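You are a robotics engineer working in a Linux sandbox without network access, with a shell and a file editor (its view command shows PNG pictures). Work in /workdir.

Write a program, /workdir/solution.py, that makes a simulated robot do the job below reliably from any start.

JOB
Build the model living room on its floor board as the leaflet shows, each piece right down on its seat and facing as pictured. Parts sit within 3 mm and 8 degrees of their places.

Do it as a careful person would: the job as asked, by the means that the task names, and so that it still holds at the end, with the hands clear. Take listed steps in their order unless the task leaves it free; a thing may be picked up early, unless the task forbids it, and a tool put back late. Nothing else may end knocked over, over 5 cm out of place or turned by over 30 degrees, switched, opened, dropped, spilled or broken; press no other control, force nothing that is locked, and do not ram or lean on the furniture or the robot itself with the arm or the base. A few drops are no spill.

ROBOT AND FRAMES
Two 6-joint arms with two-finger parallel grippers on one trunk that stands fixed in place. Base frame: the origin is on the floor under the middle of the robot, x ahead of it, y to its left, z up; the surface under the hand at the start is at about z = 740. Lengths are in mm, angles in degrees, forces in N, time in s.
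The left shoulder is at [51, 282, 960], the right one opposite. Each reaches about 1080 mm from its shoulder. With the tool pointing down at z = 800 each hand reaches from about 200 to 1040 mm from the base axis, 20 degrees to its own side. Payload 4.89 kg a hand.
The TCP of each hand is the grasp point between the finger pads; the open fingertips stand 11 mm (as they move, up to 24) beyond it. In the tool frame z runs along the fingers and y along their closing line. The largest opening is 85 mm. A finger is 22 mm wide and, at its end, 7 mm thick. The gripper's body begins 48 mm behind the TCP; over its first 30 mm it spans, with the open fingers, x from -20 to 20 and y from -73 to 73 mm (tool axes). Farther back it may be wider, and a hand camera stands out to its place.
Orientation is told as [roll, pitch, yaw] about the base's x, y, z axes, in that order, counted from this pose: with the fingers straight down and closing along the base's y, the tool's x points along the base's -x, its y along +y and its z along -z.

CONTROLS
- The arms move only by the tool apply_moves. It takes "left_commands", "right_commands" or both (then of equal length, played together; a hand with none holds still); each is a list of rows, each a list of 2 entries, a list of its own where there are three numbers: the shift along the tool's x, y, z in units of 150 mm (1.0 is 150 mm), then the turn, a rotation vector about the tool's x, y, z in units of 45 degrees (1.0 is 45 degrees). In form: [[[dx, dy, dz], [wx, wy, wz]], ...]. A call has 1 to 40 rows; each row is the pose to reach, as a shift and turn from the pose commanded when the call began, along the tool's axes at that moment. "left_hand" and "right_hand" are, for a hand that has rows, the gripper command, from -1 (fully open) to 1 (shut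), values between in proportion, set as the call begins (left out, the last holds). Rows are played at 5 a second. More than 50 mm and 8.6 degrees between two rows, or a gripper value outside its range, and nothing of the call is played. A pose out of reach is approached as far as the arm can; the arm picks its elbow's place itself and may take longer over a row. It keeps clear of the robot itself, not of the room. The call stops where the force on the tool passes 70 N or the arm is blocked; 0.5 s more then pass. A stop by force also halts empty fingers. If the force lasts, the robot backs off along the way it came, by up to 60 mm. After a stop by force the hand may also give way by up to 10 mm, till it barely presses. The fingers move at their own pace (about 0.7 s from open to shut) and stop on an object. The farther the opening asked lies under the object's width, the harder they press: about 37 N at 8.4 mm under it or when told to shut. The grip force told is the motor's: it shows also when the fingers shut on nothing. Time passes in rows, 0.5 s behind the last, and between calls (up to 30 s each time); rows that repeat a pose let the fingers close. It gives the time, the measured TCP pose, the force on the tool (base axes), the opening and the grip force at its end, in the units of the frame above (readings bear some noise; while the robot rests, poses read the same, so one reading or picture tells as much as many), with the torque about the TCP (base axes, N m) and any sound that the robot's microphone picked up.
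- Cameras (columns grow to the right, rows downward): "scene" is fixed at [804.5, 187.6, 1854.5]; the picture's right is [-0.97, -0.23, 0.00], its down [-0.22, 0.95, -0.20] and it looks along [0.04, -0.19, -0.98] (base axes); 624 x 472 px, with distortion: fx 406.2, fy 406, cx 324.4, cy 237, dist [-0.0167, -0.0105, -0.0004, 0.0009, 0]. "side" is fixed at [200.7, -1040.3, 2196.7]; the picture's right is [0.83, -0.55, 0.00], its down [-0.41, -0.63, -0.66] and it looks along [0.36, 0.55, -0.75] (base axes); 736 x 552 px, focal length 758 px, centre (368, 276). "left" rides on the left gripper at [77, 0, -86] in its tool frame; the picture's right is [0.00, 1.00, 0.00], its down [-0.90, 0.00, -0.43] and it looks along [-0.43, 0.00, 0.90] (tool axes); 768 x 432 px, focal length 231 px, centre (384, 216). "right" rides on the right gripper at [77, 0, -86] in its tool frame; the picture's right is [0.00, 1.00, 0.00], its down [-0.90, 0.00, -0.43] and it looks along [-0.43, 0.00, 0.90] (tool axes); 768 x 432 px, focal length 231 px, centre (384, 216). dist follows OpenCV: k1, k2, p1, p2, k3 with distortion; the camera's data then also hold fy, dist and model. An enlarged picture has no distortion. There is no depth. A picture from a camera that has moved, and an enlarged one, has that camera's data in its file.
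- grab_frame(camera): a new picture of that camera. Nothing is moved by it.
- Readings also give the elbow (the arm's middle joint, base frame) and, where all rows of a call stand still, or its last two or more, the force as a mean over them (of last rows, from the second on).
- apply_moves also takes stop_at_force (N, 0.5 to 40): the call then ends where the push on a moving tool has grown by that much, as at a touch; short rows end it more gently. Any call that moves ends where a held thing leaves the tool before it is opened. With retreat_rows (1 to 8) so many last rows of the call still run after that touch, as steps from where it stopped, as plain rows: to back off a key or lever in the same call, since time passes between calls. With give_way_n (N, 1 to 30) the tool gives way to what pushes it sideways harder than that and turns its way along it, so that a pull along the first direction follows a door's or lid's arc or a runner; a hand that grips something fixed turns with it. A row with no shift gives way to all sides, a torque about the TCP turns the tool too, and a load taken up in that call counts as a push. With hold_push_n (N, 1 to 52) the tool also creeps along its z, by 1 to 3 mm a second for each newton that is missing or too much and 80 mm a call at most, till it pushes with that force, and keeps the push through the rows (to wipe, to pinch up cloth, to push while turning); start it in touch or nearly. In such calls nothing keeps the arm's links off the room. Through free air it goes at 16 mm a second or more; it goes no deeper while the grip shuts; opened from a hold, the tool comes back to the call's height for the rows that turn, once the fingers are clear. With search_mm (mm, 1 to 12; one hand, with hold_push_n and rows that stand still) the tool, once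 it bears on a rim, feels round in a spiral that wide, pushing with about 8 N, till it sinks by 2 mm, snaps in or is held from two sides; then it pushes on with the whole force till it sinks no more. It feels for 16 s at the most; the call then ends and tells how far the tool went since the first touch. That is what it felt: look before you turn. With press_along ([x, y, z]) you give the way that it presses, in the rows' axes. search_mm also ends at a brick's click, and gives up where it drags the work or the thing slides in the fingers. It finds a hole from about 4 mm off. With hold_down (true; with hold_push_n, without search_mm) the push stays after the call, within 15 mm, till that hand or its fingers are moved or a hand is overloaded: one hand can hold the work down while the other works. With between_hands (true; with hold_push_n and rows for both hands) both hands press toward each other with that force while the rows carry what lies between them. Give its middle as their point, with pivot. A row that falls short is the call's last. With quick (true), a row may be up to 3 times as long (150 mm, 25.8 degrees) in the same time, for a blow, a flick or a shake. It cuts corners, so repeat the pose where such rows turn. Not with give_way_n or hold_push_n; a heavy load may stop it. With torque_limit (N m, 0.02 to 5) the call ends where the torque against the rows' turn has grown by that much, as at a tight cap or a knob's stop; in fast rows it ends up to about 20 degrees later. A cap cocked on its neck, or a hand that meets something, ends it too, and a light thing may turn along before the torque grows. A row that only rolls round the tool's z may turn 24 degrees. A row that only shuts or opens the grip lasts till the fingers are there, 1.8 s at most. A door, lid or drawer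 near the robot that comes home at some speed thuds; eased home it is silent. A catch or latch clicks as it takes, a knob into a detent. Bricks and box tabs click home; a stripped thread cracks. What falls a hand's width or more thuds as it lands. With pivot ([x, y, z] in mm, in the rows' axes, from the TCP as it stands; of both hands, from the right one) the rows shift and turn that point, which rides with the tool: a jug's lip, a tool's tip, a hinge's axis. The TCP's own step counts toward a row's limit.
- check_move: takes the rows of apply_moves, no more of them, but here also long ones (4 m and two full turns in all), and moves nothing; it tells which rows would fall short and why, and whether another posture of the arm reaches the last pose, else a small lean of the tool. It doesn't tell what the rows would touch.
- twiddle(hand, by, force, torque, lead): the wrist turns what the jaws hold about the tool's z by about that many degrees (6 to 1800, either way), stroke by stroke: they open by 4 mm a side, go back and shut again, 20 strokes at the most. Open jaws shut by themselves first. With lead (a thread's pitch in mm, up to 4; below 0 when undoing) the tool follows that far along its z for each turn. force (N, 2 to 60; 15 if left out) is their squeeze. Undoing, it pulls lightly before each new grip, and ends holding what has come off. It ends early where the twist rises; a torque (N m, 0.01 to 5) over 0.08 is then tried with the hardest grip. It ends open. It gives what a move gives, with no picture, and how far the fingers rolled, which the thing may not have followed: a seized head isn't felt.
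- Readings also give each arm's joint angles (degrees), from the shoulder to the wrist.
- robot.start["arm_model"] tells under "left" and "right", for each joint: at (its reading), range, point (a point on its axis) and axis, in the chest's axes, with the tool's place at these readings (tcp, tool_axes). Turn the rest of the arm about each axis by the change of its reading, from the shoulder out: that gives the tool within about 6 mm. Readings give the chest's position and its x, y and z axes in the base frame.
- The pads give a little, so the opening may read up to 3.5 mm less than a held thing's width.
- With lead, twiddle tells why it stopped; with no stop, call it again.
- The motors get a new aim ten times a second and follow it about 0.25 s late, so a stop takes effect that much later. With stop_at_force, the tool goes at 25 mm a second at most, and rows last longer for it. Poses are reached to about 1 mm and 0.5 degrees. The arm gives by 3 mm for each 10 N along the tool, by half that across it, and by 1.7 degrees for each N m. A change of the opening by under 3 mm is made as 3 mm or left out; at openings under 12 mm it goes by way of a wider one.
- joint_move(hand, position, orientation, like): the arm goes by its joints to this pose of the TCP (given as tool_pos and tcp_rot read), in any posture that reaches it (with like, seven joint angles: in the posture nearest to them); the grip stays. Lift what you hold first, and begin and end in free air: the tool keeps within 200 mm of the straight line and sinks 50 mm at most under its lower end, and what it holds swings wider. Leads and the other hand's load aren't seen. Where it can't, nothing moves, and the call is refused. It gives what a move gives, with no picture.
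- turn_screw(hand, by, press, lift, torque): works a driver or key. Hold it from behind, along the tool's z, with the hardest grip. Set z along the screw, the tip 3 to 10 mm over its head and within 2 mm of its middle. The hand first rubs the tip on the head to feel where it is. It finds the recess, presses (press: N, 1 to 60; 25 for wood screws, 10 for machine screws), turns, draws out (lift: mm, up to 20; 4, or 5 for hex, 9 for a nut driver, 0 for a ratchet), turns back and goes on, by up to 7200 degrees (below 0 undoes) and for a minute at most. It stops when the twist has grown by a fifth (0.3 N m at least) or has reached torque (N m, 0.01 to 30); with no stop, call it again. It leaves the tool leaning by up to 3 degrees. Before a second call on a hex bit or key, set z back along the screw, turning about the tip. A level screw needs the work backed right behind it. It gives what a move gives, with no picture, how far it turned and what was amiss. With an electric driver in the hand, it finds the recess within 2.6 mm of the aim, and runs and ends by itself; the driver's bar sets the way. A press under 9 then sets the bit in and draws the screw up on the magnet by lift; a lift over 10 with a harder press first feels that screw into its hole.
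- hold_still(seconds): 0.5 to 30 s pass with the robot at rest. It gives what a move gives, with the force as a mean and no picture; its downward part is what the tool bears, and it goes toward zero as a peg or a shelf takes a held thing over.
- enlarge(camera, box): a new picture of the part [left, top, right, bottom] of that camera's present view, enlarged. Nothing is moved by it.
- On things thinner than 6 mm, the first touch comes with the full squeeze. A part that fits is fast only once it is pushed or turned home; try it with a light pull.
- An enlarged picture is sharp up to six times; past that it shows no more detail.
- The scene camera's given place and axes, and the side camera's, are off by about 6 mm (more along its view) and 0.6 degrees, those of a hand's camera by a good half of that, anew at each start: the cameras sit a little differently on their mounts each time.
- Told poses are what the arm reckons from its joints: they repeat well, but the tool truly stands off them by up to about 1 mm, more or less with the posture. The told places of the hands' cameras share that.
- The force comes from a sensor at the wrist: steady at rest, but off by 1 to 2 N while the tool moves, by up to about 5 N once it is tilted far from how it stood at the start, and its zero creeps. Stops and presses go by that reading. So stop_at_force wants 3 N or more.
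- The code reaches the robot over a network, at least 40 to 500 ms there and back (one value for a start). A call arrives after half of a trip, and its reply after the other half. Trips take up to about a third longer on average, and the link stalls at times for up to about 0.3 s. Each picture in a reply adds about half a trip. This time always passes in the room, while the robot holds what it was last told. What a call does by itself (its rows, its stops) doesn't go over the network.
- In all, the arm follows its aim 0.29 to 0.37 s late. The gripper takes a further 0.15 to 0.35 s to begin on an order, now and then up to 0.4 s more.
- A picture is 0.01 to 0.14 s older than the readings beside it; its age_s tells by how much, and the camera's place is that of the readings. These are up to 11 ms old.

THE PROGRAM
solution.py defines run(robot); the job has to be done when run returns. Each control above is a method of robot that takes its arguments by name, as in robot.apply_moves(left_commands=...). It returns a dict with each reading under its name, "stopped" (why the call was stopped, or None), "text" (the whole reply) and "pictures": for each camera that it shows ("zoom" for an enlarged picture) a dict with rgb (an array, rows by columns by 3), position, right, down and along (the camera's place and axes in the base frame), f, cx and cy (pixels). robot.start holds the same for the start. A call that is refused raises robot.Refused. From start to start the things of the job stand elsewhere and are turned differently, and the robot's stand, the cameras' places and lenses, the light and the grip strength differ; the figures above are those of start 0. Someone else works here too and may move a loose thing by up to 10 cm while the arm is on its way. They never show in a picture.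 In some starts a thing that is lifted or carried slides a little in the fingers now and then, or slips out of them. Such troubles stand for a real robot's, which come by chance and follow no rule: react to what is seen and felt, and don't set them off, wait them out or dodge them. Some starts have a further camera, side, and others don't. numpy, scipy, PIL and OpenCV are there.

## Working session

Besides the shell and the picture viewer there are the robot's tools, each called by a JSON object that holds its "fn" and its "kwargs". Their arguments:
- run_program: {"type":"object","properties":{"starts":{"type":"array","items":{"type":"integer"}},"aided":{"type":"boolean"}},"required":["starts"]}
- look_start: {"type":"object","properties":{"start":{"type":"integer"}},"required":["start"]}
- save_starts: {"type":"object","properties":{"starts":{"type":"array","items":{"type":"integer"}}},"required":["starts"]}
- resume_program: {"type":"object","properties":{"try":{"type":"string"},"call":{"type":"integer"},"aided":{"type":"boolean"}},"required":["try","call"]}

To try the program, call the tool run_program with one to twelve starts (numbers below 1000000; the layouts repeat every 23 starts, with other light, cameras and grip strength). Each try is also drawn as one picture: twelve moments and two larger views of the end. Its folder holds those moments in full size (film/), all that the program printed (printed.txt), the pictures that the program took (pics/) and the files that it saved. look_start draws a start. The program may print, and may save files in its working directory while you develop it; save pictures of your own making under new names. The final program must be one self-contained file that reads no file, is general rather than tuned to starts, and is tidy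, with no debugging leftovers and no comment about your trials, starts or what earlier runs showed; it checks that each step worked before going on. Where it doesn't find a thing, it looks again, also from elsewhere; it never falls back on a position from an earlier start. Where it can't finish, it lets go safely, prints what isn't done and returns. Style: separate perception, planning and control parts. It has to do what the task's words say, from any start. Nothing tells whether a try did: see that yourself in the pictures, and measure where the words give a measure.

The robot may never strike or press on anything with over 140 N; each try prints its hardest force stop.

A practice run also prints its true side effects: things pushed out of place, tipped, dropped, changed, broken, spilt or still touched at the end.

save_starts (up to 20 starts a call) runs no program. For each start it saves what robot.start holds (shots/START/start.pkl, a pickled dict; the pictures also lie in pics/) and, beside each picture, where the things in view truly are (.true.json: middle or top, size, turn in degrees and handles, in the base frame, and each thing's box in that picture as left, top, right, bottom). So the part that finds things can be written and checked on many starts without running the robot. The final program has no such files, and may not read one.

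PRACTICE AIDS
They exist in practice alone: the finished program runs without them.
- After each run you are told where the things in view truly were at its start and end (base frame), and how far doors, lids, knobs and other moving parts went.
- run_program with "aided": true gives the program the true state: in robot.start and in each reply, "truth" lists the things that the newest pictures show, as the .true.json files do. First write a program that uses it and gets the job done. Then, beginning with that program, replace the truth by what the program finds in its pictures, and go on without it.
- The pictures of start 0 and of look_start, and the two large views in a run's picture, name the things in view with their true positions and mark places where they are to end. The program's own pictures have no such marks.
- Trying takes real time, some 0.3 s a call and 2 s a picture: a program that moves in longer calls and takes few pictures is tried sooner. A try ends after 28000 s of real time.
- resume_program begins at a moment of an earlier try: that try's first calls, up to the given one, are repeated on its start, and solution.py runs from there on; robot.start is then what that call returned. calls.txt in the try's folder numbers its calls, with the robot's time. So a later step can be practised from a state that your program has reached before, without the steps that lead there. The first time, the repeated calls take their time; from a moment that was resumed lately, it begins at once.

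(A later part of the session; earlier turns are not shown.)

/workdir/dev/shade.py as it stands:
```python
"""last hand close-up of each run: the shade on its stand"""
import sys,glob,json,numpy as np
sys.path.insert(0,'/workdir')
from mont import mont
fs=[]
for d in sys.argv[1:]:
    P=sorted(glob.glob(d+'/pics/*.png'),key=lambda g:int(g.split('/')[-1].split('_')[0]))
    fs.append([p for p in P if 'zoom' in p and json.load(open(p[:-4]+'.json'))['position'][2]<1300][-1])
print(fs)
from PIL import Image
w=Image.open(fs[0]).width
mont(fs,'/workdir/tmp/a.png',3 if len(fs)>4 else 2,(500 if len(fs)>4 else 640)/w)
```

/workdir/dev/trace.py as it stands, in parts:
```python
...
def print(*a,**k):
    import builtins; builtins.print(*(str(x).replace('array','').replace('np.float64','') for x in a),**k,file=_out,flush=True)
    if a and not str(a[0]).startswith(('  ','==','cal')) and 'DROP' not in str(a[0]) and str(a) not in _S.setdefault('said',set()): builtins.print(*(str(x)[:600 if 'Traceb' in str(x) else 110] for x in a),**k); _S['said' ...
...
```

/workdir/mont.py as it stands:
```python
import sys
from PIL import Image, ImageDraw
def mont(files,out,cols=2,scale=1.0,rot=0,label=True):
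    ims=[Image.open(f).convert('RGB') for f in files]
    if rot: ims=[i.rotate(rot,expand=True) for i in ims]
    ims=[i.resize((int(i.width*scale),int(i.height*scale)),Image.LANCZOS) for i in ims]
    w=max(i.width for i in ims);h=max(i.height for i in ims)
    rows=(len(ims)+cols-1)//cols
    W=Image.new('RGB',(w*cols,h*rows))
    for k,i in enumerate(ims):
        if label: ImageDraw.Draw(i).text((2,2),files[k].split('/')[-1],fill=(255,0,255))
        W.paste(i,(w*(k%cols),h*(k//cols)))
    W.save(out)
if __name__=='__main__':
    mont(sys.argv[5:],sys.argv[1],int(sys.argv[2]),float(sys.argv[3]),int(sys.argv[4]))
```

View /workdir/tmp/a.png

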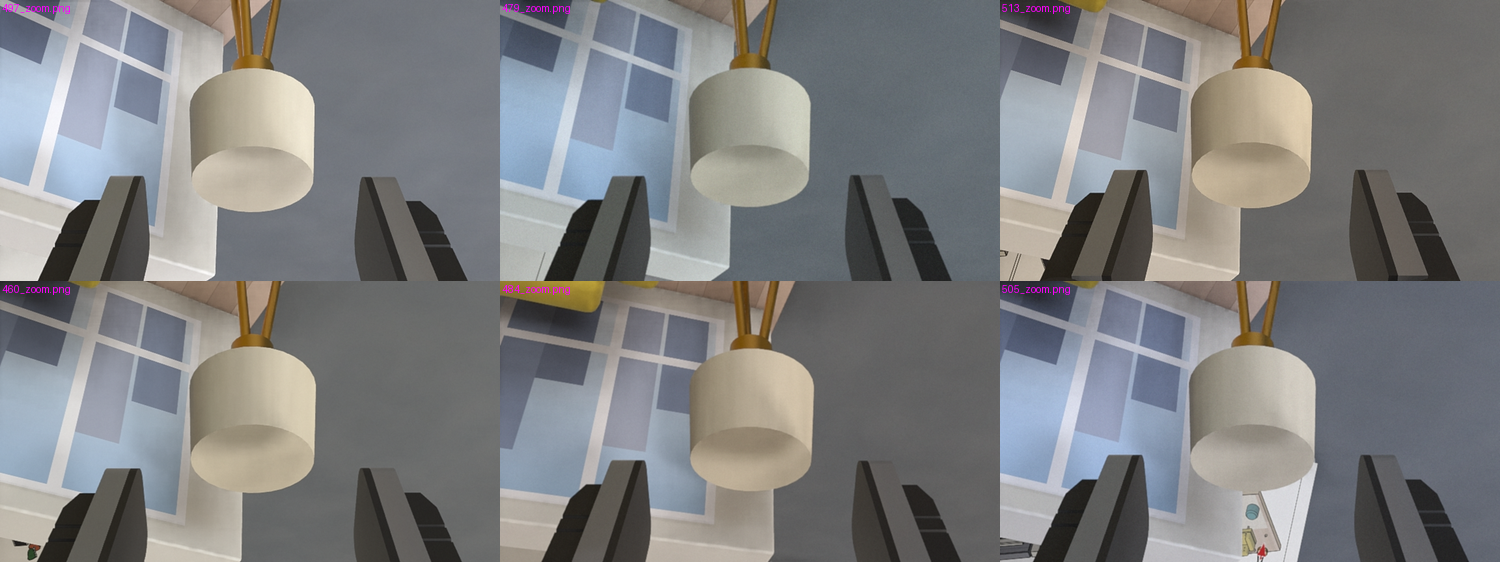

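{"fn": "run_program", "kwargs": {"starts": [4601,4603,4612,4614,4618,4620]}}

```text
start 4601: the program ran to its end; ended at 1061 s after 530 calls; force stops 0; side effects: none; picture: runs/036_start4601/film.png
truly, at the start (base frame, mm): model window wall middle [1043.0, 231.0, 797.0], turned -87.0 degrees; model fireplace wall middle [1069.0, -388.0, 797.0], turned -70.0 degrees; model sofa base middle [724.0, 249.0, 759.0], turned -92.0 degrees; model sofa arm middle [852.0, 387.0, 753.0], turned -83.0 degrees; model seat cushion middle [855.0, 183.0, 746.0], turned -115.0 degrees; model sofa arm middle [942.0, 331.0, 753.0], turned -86.0 degrees; model seat cushion middle [925.0, 239.0, 746.0], turned -90.0 degrees; model sofa back middle [986.0, 221.0, 761.0], turned -102.0 degrees; model coffee table middle [660.0, -230.0, 760.0], turned -56.0 degrees; model sideboard middle [976.0, -342.0, 775.0], turned -72.0 degrees; model armchair middle [664.0, -361.0, 766.0], turned -94.0 degrees; model trunk middle [898.0, -525.0, 755.0], turned -97.0 degrees; model pouffe middle [772.0, -342.0, 755.0], turned -78.0 degrees; model side table middle [798.0, -418.0, 762.0], turned -80.0 degrees; model tree middle [964.0, -481.0, 772.0], turned -93.0 degrees; model lamp stand middle [881.0, -311.0, 788.0], turned -87.0 degrees
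truly, at the end (base frame, mm): model window wall middle [980.0, -6.0, 817.0], turned -90.0 degrees; model fireplace wall middle [977.0, -183.0, 817.0], turned -90.0 degrees; model sofa base middle [895.0, -30.0, 774.0], turned -90.0 degrees; model sofa arm middle [895.0, 40.0, 801.0], turned -90.0 degrees; model seat cushion middle [888.0, -60.0, 794.0], turned -90.0 degrees; model sofa arm middle [895.0, -99.0, 801.0], turned -90.0 degrees; model seat cushion middle [888.0, 1.0, 794.0], turned -90.0 degrees; model sofa back middle [917.0, -30.0, 809.0], turned -90.0 degrees; model coffee table middle [797.0, -30.0, 775.0], turned -90.0 degrees; model sideboard middle [805.0, -232.0, 795.0], turned 180.0 degrees; model armchair middle [830.0, -150.0, 786.0], turned -180.0 degrees; model trunk middle [757.0, -140.0, 775.0], turned -90.0 degrees; model pouffe middle [795.0, 70.0, 775.0], turned -68.0 degrees; model side table middle [910.0, -147.0, 782.0], turned -77.0 degrees; model tree middle [920.0, -225.0, 792.0], turned -94.0 degrees; model lamp stand middle [920.0, 78.0, 808.0], turned -90.0 degrees
pouffe: it has been moved
armchair: stopped in row 5 (right hand): the held thing left the tool; the commanded pose is now the measured one
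The model is built.

start 4603: the program ran to its end; ended at 732 s after 439 calls; force stops 0; side effects: none; picture: runs/036_start4603/film.png
truly, at the start (base frame, mm): model window wall middle [1035.0, 234.0, 797.0], turned -96.0 degrees; model fireplace wall middle [1034.0, -361.0, 797.0], turned -89.0 degrees; model sofa base middle [700.0, 256.0, 759.0], turned -125.0 degrees; model sofa arm middle [837.0, 337.0, 753.0], turned -101.0 degrees; model seat cushion middle [830.0, 236.0, 746.0], turned -91.0 degrees; model sofa arm middle [888.0, 179.0, 753.0], turned -88.0 degrees; model seat cushion middle [969.0, 152.0, 746.0], turned -94.0 degrees; model sofa back middle [918.0, 316.0, 761.0], turned -105.0 degrees; model coffee table middle [671.0, -285.0, 760.0], turned -73.0 degrees; model sideboard middle [963.0, -358.0, 775.0], turned -90.0 degrees; model armchair middle [759.0, -475.0, 766.0], turned -73.0 degrees; model trunk middle [976.0, -459.0, 755.0], turned -122.0 degrees; model pouffe middle [823.0, -310.0, 755.0], turned -102.0 degrees; model side table middle [802.0, -386.0, 762.0], turned -61.0 degrees; model tree middle [836.0, -479.0, 772.0], turned -97.0 degrees; model lamp stand middle [905.0, -305.0, 788.0], turned -115.0 degrees
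truly, at the end (base frame, mm): model window wall middle [980.0, -6.0, 817.0], turned -90.0 degrees; model fireplace wall middle [977.0, -183.0, 817.0], turned -91.0 degrees; model sofa base middle [895.0, -30.0, 774.0], turned -90.0 degrees; model sofa arm middle [896.0, 39.0, 801.0], turned -90.0 degrees; model seat cushion middle [888.0, 1.0, 794.0], turned -90.0 degrees; model sofa arm middle [895.0, -99.0, 801.0], turned -90.0 degrees; model seat cushion middle [887.0, -60.0, 794.0], turned -90.0 degrees; model sofa back middle [917.0, -30.0, 809.0], turned -90.0 degrees; model coffee table middle [797.0, -30.0, 775.0], turned -90.0 degrees; model sideboard middle [805.0, -232.0, 795.0], turned -180.0 degrees; model armchair middle [830.0, -150.0, 786.0], turned -180.0 degrees; model trunk middle [757.0, -140.0, 775.0], turned -90.0 degrees; model pouffe middle [795.0, 70.0, 775.0], turned -103.0 degrees; model side table middle [910.0, -147.0, 782.0], turned -62.0 degrees; model tree middle [920.0, -225.0, 792.0], turned -97.0 degrees; model lamp stand middle [920.0, 78.0, 808.0], turned -89.0 degrees
The model is built.

start 4612: the program ran to its end; ended at 688 s after 407 calls; force stops 0; side effects: none; picture: runs/036_start4612/film.png
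truly, at the start (base frame, mm): model window wall middle [1087.0, 255.0, 797.0], turned -65.0 degrees; model fireplace wall middle [1071.0, -405.0, 797.0], turned -103.0 degrees; model sofa base middle [665.0, 242.0, 759.0], turned -110.0 degrees; model sofa arm middle [776.0, 341.0, 753.0], turned -108.0 degrees; model seat cushion middle [844.0, 207.0, 746.0], turned -83.0 degrees; model sofa arm middle [791.0, 290.0, 753.0], turned -80.0 degrees; model seat cushion middle [916.0, 206.0, 746.0], turned -114.0 degrees; model sofa back middle [934.0, 352.0, 761.0], turned -109.0 degrees; model coffee table middle [748.0, -355.0, 760.0], turned -108.0 degrees; model sideboard middle [982.0, -353.0, 775.0], turned -80.0 degrees; model armchair middle [707.0, -497.0, 766.0], turned -80.0 degrees; model trunk middle [944.0, -536.0, 755.0], turned -116.0 degrees; model pouffe middle [842.0, -309.0, 755.0], turned -77.0 degrees; model side table middle [831.0, -402.0, 762.0], turned -100.0 degrees; model tree middle [797.0, -490.0, 772.0], turned -82.0 degrees; model lamp stand middle [905.0, -350.0, 788.0], turned -84.0 degrees
truly, at the end (base frame, mm): model window wall middle [980.0, -6.0, 817.0], turned -90.0 degrees; model fireplace wall middle [977.0, -183.0, 817.0], turned -90.0 degrees; model sofa base middle [895.0, -30.0, 774.0], turned -90.0 degrees; model sofa arm middle [895.0, 39.0, 801.0], turned -90.0 degrees; model seat cushion middle [887.0, 0.0, 794.0], turned -90.0 degrees; model sofa arm middle [895.0, -99.0, 801.0], turned -90.0 degrees; model seat cushion middle [887.0, -60.0, 794.0], turned -90.0 degrees; model sofa back middle [917.0, -30.0, 809.0], turned -90.0 degrees; model coffee table middle [797.0, -30.0, 775.0], turned -90.0 degrees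; model sideboard middle [805.0, -232.0, 795.0], turned 180.0 degrees; model armchair middle [830.0, -150.0, 786.0], turned -180.0 degrees; model trunk middle [757.0, -140.0, 775.0], turned -90.0 degrees; model pouffe middle [795.0, 70.0, 775.0], turned -76.0 degrees; model side table middle [910.0, -147.0, 782.0], turned -100.0 degrees; model tree middle [920.0, -225.0, 792.0], turned -82.0 degrees; model lamp stand middle [920.0, 78.0, 808.0], turned -90.0 degrees
The model is built.

start 4614: the program ran to its end; ended at 703 s after 442 calls; force stops 0; side effects: none; picture: runs/036_start4614/film.png
truly, at the start (base frame, mm): model window wall middle [1029.0, 321.0, 797.0], turned -80.0 degrees; model fireplace wall middle [1069.0, -403.0, 797.0], turned -113.0 degrees; model sofa base middle [647.0, 167.0, 759.0], turned -107.0 degrees; model sofa arm middle [782.0, 361.0, 753.0], turned -104.0 degrees; model seat cushion middle [766.0, 173.0, 746.0], turned -115.0 degrees; model sofa arm middle [724.0, 285.0, 753.0], turned -82.0 degrees; model seat cushion middle [920.0, 168.0, 746.0], turned -94.0 degrees; model sofa back middle [941.0, 348.0, 761.0], turned -70.0 degrees; model coffee table middle [757.0, -358.0, 760.0], turned -77.0 degrees; model sideboard middle [987.0, -375.0, 775.0], turned -93.0 degrees; model armchair middle [652.0, -362.0, 766.0], turned -75.0 degrees; model trunk middle [949.0, -502.0, 755.0], turned -73.0 degrees; model pouffe middle [850.0, -316.0, 755.0], turned -93.0 degrees; model side table middle [852.0, -417.0, 762.0], turned -67.0 degrees; model tree middle [748.0, -457.0, 772.0], turned -64.0 degrees; model lamp stand middle [909.0, -331.0, 788.0], turned -85.0 degrees
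truly, at the end (base frame, mm): model window wall middle [980.0, -5.0, 817.0], turned -90.0 degrees; model fireplace wall middle [977.0, -183.0, 817.0], turned -90.0 degrees; model sofa base middle [895.0, -30.0, 774.0], turned -90.0 degrees; model sofa arm middle [895.0, 39.0, 801.0], turned -90.0 degrees; model seat cushion middle [888.0, 1.0, 794.0], turned -90.0 degrees; model sofa arm middle [895.0, -99.0, 801.0], turned -90.0 degrees; model seat cushion middle [888.0, -60.0, 794.0], turned -90.0 degrees; model sofa back middle [917.0, -30.0, 809.0], turned -90.0 degrees; model coffee table middle [797.0, -29.0, 775.0], turned -90.0 degrees; model sideboard middle [805.0, -231.0, 795.0], turned -180.0 degrees; model armchair middle [830.0, -149.0, 786.0], turned -180.0 degrees; model trunk middle [757.0, -139.0, 775.0], turned -90.0 degrees; model pouffe middle [795.0, 70.0, 775.0], turned -93.0 degrees; model side table middle [910.0, -147.0, 782.0], turned -67.0 degrees; model tree middle [920.0, -225.0, 792.0], turned -65.0 degrees; model lamp stand middle [920.0, 78.0, 808.0], turned -90.0 degrees
The model is built.

start 4618: the program ran to its end; ended at 740 s after 438 calls; force stops 0; side effects: none; picture: runs/036_start4618/film.png
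truly, at the start (base frame, mm): model window wall middle [1075.0, 271.0, 797.0], turned -61.0 degrees; model fireplace wall middle [1063.0, -420.0, 797.0], turned -83.0 degrees; model sofa base middle [647.0, 213.0, 759.0], turned -61.0 degrees; model sofa arm middle [824.0, 339.0, 753.0], turned -123.0 degrees; model seat cushion middle [827.0, 222.0, 746.0], turned -74.0 degrees; model sofa arm middle [793.0, 289.0, 753.0], turned -93.0 degrees; model seat cushion middle [911.0, 213.0, 746.0], turned -90.0 degrees; model sofa back middle [961.0, 351.0, 761.0], turned -94.0 degrees; model coffee table middle [653.0, -247.0, 760.0], turned -86.0 degrees; model sideboard middle [978.0, -350.0, 775.0], turned -96.0 degrees; model armchair middle [635.0, -481.0, 766.0], turned -83.0 degrees; model trunk middle [910.0, -529.0, 755.0], turned -120.0 degrees; model pouffe middle [854.0, -309.0, 755.0], turned -98.0 degrees; model side table middle [732.0, -325.0, 762.0], turned -62.0 degrees; model tree middle [838.0, -516.0, 772.0], turned -70.0 degrees; model lamp stand middle [921.0, -334.0, 788.0], turned -95.0 degrees
truly, at the end (base frame, mm): model window wall middle [980.0, -6.0, 817.0], turned -90.0 degrees; model fireplace wall middle [977.0, -183.0, 817.0], turned -90.0 degrees; model sofa base middle [895.0, -30.0, 774.0], turned -90.0 degrees; model sofa arm middle [895.0, 38.0, 801.0], turned -90.0 degrees; model seat cushion middle [887.0, 0.0, 794.0], turned -90.0 degrees; model sofa arm middle [895.0, -100.0, 801.0], turned -90.0 degrees; model seat cushion middle [888.0, -60.0, 794.0], turned -90.0 degrees; model sofa back middle [917.0, -30.0, 809.0], turned -90.0 degrees; model coffee table middle [797.0, -30.0, 775.0], turned -90.0 degrees;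 model sideboard middle [805.0, -232.0, 795.0], turned -180.0 degrees; model armchair middle [830.0, -150.0, 786.0], turned -180.0 degrees; model trunk middle [757.0, -140.0, 775.0], turned -90.0 degrees; model pouffe middle [795.0, 70.0, 775.0], turned -97.0 degrees; model side table middle [910.0, -147.0, 782.0], turned -62.0 degrees; model tree middle [920.0, -225.0, 792.0], turned -70.0 degrees; model lamp stand middle [920.0, 78.0, 808.0], turned -91.0 degrees
coffee table: it has been moved
The model is built.

start 4620: the program ran to its end; ended at 723 s after 431 calls; force stops 0; side effects: none; picture: runs/036_start4620/film.png
truly, at the start (base frame, mm): model window wall middle [1035.0, 173.0, 797.0], turned -94.0 degrees; model fireplace wall middle [1074.0, -365.0, 797.0], turned -71.0 degrees; model sofa base middle [743.0, 222.0, 759.0], turned -66.0 degrees; model sofa arm middle [887.0, 371.0, 753.0], turned -112.0 degrees; model seat cushion middle [843.0, 204.0, 746.0], turned -90.0 degrees; model sofa arm middle [863.0, 269.0, 753.0], turned -100.0 degrees; model seat cushion middle [914.0, 193.0, 746.0], turned -77.0 degrees; model sofa back middle [962.0, 331.0, 761.0], turned -78.0 degrees; model coffee table middle [736.0, -332.0, 760.0], turned -75.0 degrees; model sideboard middle [966.0, -332.0, 775.0], turned -86.0 degrees; model armchair middle [725.0, -516.0, 766.0], turned -93.0 degrees; model trunk middle [991.0, -455.0, 755.0], turned -101.0 degrees; model pouffe middle [832.0, -307.0, 755.0], turned -86.0 degrees; model side table middle [830.0, -411.0, 762.0], turned -87.0 degrees; model tree middle [832.0, -488.0, 772.0], turned -104.0 degrees; model lamp stand middle [889.0, -300.0, 788.0], turned -92.0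 degrees
truly, at the end (base frame, mm): model window wall middle [980.0, -5.0, 817.0], turned -90.0 degrees; model fireplace wall middle [977.0, -183.0, 817.0], turned -90.0 degrees; model sofa base middle [895.0, -30.0, 774.0], turned -90.0 degrees; model sofa arm middle [895.0, 39.0, 801.0], turned -90.0 degrees; model seat cushion middle [887.0, 1.0, 794.0], turned -89.0 degrees; model sofa arm middle [895.0, -99.0, 801.0], turned -90.0 degrees; model seat cushion middle [887.0, -60.0, 794.0], turned -90.0 degrees; model sofa back middle [916.0, -30.0, 809.0], turned -90.0 degrees; model coffee table middle [797.0, -30.0, 775.0], turned -90.0 degrees; model sideboard middle [805.0, -232.0, 795.0], turned -180.0 degrees; model armchair middle [830.0, -149.0, 786.0], turned -180.0 degrees; model trunk middle [757.0, -140.0, 775.0], turned -90.0 degrees; model pouffe middle [795.0, 70.0, 775.0], turned -87.0 degrees; model side table middle [910.0, -146.0, 782.0], turned -87.0 degrees; model tree middle [920.0, -225.0, 792.0], turned -104.0 degrees; model lamp stand middle [920.0, 78.0, 808.0], turned -90.0 degrees
The model is built.
```

```bash
cd /workdir && python3 dev/shade.py runs/036_start* && cat runs/036_start4601/printed.txt && grep -n -i -E "left the tool|thud|stopped" runs/036_start4601/calls.txt | cut -c1-260 | head -20; for d in runs/035_start* runs/036_start*; do echo $d $(grep -c -i thud $d/calls.txt) $(grep -c -i "left the tool" $d/calls.txt); cat $d/printed.txt | tr '\n' '|' | cut -c1-300; echo; done
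```

```text
['runs/036_start4601/pics/561_zoom.png', 'runs/036_start4603/pics/468_zoom.png', 'runs/036_start4612/pics/435_zoom.png', 'runs/036_start4614/pics/472_zoom.png', 'runs/036_start4618/pics/463_zoom.png', 'runs/036_start4620/pics/456_zoom.png']
pouffe: it has been moved
armchair: stopped in row 5 (right hand): the held thing left the tool; the commanded pose is now the measured one
The model is built.
runs/035_start4600 0 0
coffee table: it has been moved|The model is built.|

runs/035_start4609 0 0
The model is built.|

runs/035_start4613 0 0
sofa base: it has been moved|The model is built.|

runs/035_start4616 0 0
The model is built.|

runs/035_start4617 0 0
sofa base: it has been moved|The model is built.|

runs/035_start4619 0 0
sofa base: it has been moved|The model is built.|

runs/036_start4601 0 0
pouffe: it has been moved|armchair: stopped in row 5 (right hand): the held thing left the tool; the commanded pose is now the measured one|The model is built.|

runs/036_start4603 0 0
The model is built.|

runs/036_start4612 0 0
The model is built.|

runs/036_start4614 0 0
The model is built.|

runs/036_start4618 0 0
coffee table: it has been moved|The model is built.|

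runs/036_start4620 0 0
The model is built.|
```

View /workdir/tmp/a.png

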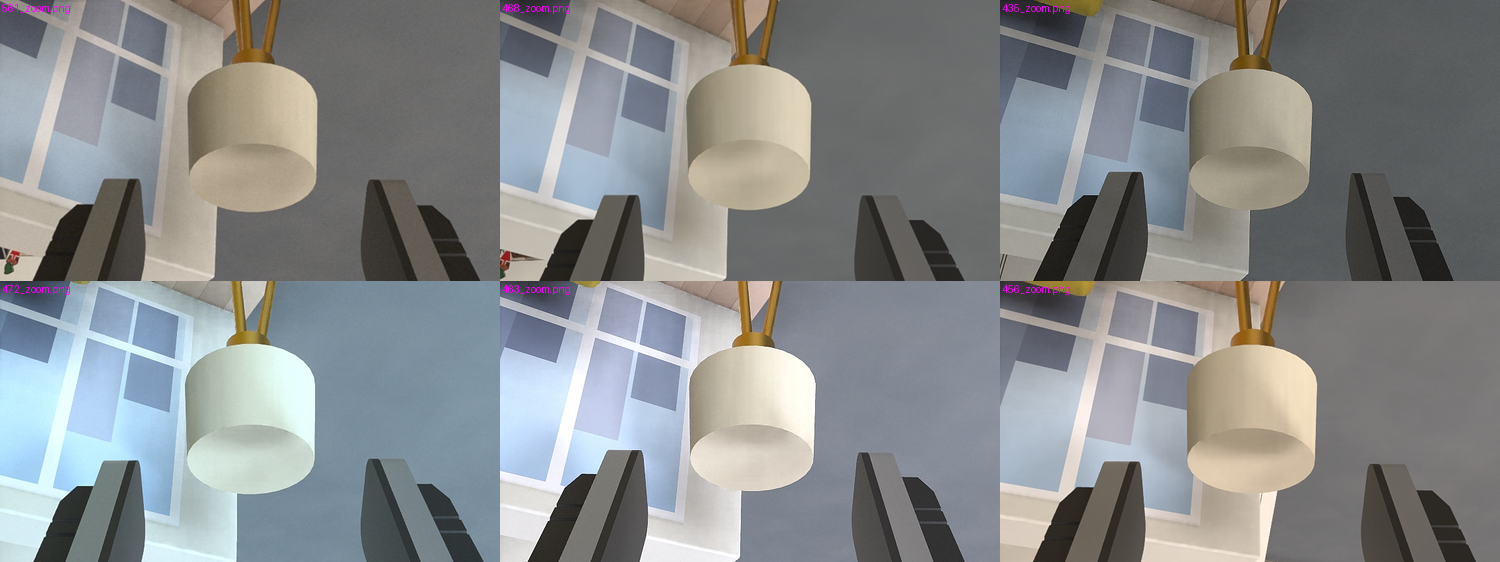

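View /workdir/runs/036_start4601/film.png

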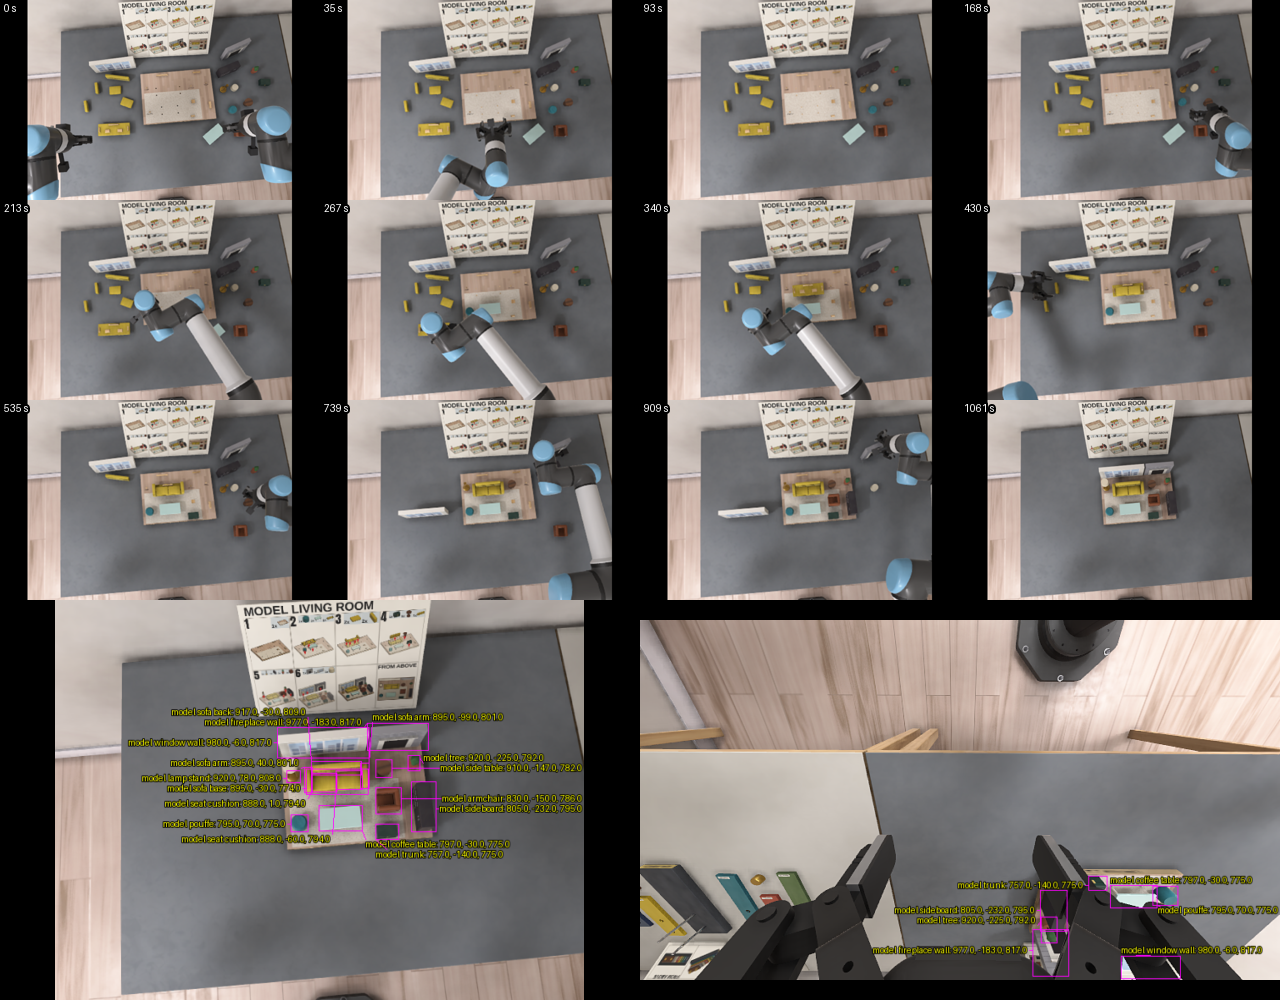

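```bash
cd /workdir && md5sum solution.py && python3 -m py_compile solution.py && grep -n -E "open\(|pickle|np\.load|imread|imwrite|\.save\(|truth|import " solution.py | head -30; echo ---; grep -n -i -E "#.*(trial|earlier run|start [0-9]|debug|todo|layout)" solution.py | head; echo ---; sed -n 1,60p solution.py; echo ...; grep -n -E "^(STEPS|ORDER|PLAN|LEAFLET)" -A22 solution.py | head -70; echo ---; sed -n '/^def run(/,$p' solution.py
```

```text
ff54fa9228bba5e9ed1f3911d6c1ca33  solution.py
6:import contextlib
7:import copy
8:import functools
9:import itertools
10:from collections import namedtuple
12:import cv2
13:import numpy as np
14:from scipy.optimize import least_squares
15:from scipy.spatial import ConvexHull
16:from scipy.spatial.transform import Rotation
1523:def in_the_open(hand, tools, gap, load, terrain, margin=12):
1544:        clear = in_the_open(hand, poses, gap, None, terrain, margin)
1553:    return poses[in_the_open(hand, poses, gap, load, terrain, 8).argmax()]
1581:            if (in_the_open(hand, sag @ np.array(across), gap, load, terrain).all()
1582:                    and in_the_open(hand, down[1:] + across[:1], gap, load, terrain, 1).all()):
1623:    return (tools[k] for k in order if in_the_open(hand, tools[k], FULL_GAP, None, terrain, 30)[0])
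2051:        return all(in_the_open(hand, np.array(path) @ hold, 0, Load(piece, inverse(hold), 0),
2077:                and in_the_open(hand, frames @ hold, FULL_GAP, None, terrain, 8).all()):
2598:            if arm.load or not in_the_open(arm.hand, arm.tool, arm.gap, None, terrain, 30):
2690:def is_open(room, seat):
2702:                      if tries[k] < ATTEMPTS and is_open(worker.room, seat)]:
---
---
"""Builds the model living room on its floor board.

Sections: geometry, the kit, the robot's model, perception, planning, control, the job.
Lengths are in mm and angles in degrees; poses are 4 x 4 matrices in the base frame.
"""
import contextlib
import copy
import functools
import itertools
from collections import namedtuple

import cv2
import numpy as np
from scipy.optimize import least_squares
from scipy.spatial import ConvexHull
from scipy.spatial.transform import Rotation

# ======================================================================================
# Geometry
# ======================================================================================

X, Y, Z = np.eye(3)


def unit(v):
    v = np.asarray(v, float)
    return v / np.maximum(np.linalg.norm(v, axis=-1, keepdims=True), 1e-12)


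def pose(position=(0, 0, 0), axes=np.eye(3)):
    out = np.eye(4)
    out[:3, :3], out[:3, 3] = axes, position
    return out


def shift(x=0.0, y=0.0, z=0.0):
    return pose((x, y, z))


def motion(twist, about=(0, 0, 0)):
    """The motion made of a shift twist[:3] and a rotation vector twist[3:] about a point."""
    axes = Rotation.from_rotvec(twist[3:], degrees=True).as_matrix()
    return pose(np.add(twist[:3], about) - axes @ about, axes)


def turn(axis, angle, about=(0, 0, 0)):
    return motion(np.r_[0, 0, 0, unit(axis) * angle], about)


def inverse(frame):
    return pose(-frame[:3, :3].T @ frame[:3, 3], frame[:3, :3].T)


def apply(frame, points):
    return np.asarray(points, float) @ frame[:3, :3].T + frame[:3, 3]


def distance(a, b):
    return np.linalg.norm((b - a)[:3, 3])

...
452:LEAFLET_PLANE = turn(X, -30)
453:LEAFLET = Part("leaflet", [
454-    Solid(apply(LEAFLET_PLANE, block(424, (0, 3), (z, z + 38)).corners), "white")
455-    for z in range(3, 300, 38)])
456-
457-Seat = namedtuple("Seat", "part on pose")
458-
459-
460-def on_board(part, x, y, facing=-90, sunk=0.0):
461-    return Seat(part, BOARD, shift(x, y, BOARD_HEIGHT - sunk) @ turn(Z, facing))
462-
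463-
464-def on_sofa(part, x, y):
465-    return Seat(part, SOFA_BASE, shift(x, y, SOFA_DECK))
466-
467-
468-# The leaflet's steps after the first, which is the board itself.
469:STEPS = [
470-    [on_board(POUFFE, -70, 145), on_board(COFFEE_TABLE, -68, 45, sunk=4.7),
471-     on_board(SOFA_BASE, 30, 45, sunk=4.7)],
472-    [on_sofa(CUSHION, 30.3, -7.5), on_sofa(CUSHION, -30.3, -7.5),
473-     on_sofa(SOFA_ARM, 69.2, 0), on_sofa(SOFA_ARM, -69.2, 0)],
474-    [on_board(TRUNK, -108, -65), on_board(SIDE_TABLE, 45, -72), on_sofa(SOFA_BACK, 0, 21.9)],
475-    [on_board(LAMP_STAND, 55, 153), on_board(SIDEBOARD, -60, -157, 180),
476-     on_board(TREE, 55, -150), on_board(ARMCHAIR, -35, -75, 180)],
477-    [on_board(FIREPLACE_WALL, 115, -108), on_board(WINDOW_WALL, 115, 69),
478-     Seat(LAMP_SHADE, LAMP_STAND, shift(z=88))],
479-]
480-
481-
482-# ======================================================================================
483-# The robot's model
484-# ======================================================================================
485-
486-HANDS = {"left": 1.0, "right": -1.0}
487-TOOL_DOWN = pose(axes=np.diag([-1.0, 1.0, -1.0]))
488-CAMERA_MOUNT = shift(76.85, 0, -85.8) @ turn(Y, -25.5) @ turn(Z, 90)
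489-FULL_GAP = 85.0
490-UPPER_ARM, FOREARM, WRIST_OFFSET, WRIST_LINK, TOOL_LENGTH = 425.0, 392.0, 134.0, 100.0, 242.0
491-JOINT_RANGE = np.array([(-60, 60), (-60, 108), (0, 155), (-60, 267), (14, 166), (-172, 172)])
---
def run(robot):
    worker, setbacks = Worker(robot), (Setback, robot.Refused, ValueError)
    try:
        worker.get_bearings()
        for _ in range(2):
            build(worker, setbacks)
            regroup(worker, setbacks)
            if all(piece.seat is not None for piece in worker.room.pieces):
                break
    except setbacks as setback:
        print(f"Giving up: {setback}")
    with contextlib.suppress(*setbacks):
        worker.free_hands()
    missing = [piece.part.name for piece in worker.room.pieces if piece.seat is None]
    print(f"Not in place: {', '.join(missing)}." if missing else "The model is built.")
```

```bash
cd /workdir && ls tmp | grep -i -E "leaf" | head; ls *.png 2>/dev/null | head; ls runs | head -8; head -5 runs/036_start4601/calls.txt | cut -c1-200; ls runs/001*/pics | head -40
```

```text
003_start4
004_start4
005_start4
006_start4
007_start4
008_start4
009_start18
009_start2
1 2.7 s apply_moves
2 5.7 s apply_moves
3 5.9 s grab_frame
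4 6.3 s enlarge
5 6.7 s enlargels: cannot access 'runs/001*/pics': No such file or directory
```

```bash
cd /workdir && find . -iname "*leaf*" | head; ls; ls runs | wc -l; ls runs/036_start4603/film; ls runs/003_start4/pics | head -30
```

```text
./dev/leaf.py
./dev/leaf.pkl
__pycache__
build.py
dev
ed.py
mont.py
pics
runs
shots
solution.py
src
start0
tmp
util.py
94
00_0s.png
01_32s.png
02_90s.png
03_121s.png
04_155s.png
05_198s.png
06_264s.png
07_331s.png
08_415s.png
09_522s.png
10_654s.png
11_732s.png
000_left.json
000_left.png
000_right.json
000_right.png
000_scene.json
000_scene.png
000_side.json
000_side.png
001_zoom.json
001_zoom.png
002_zoom.json
002_zoom.png
003_zoom.json
003_zoom.png
004_zoom.json
004_zoom.png
005_zoom.json
005_zoom.png
006_zoom.json
006_zoom.png
007_zoom.json
007_zoom.png
008_zoom.json
008_zoom.png
009_zoom.json
009_zoom.png
010_zoom.json
010_zoom.png
011_zoom.json
011_zoom.png
```

```bash
cd /workdir && python3 -c "
from PIL import Image
im=Image.open('runs/036_start4603/film/11_732s.png'); print(im.size)
w,h=im.size
im.resize((w*2,h*2),Image.LANCZOS).save('tmp/last_4603.png')
"; ls pics | head; ls tmp/*.png | head -60
```

```text
(640, 400)
tmp/0_grip85.png
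tmp/10_own30.png
tmp/11_own20.png
tmp/12_own14.png
tmp/13_own0.png
tmp/14_coffee.png
tmp/15_coffee.png
tmp/16_coffeeown.png
tmp/17_pouffe.png
tmp/18_pouffe.png
tmp/19_pouffeown.png
tmp/1_grip40.png
tmp/20_chair.png
tmp/21_chair.png
tmp/22_chairown.png
tmp/23_shade.png
tmp/24_shade.png
tmp/25_shadeown.png
tmp/26_side.png
tmp/27_side.png
tmp/28_sideown.png
tmp/29_base.png
tmp/2_grip0.png
tmp/30_base.png
tmp/31_baseown.png
tmp/32_cushion.png
tmp/33_cushion.png
tmp/34_cushionown.png
tmp/35_arm.png
tmp/36_arm.png
tmp/37_armown.png
tmp/3_grip85.png
tmp/4_grip40.png
tmp/5_grip0.png
tmp/6_own85.png
tmp/7_own70.png
tmp/8_own58.png
tmp/9_own42.png
tmp/a.png
tmp/b.png
tmp/last_4603.png
tmp/m0.png
tmp/m1.png
tmp/m2.png
```

View /workdir/tmp/last_4603.png

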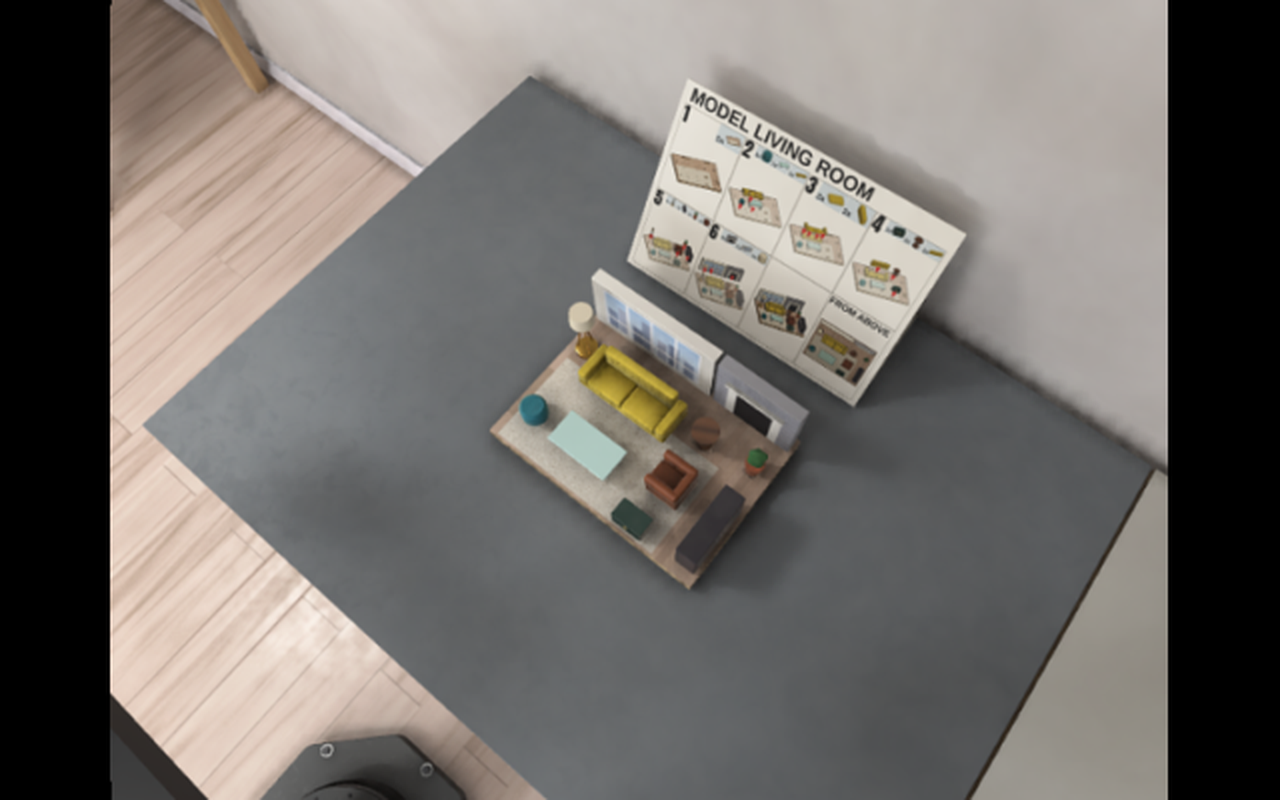

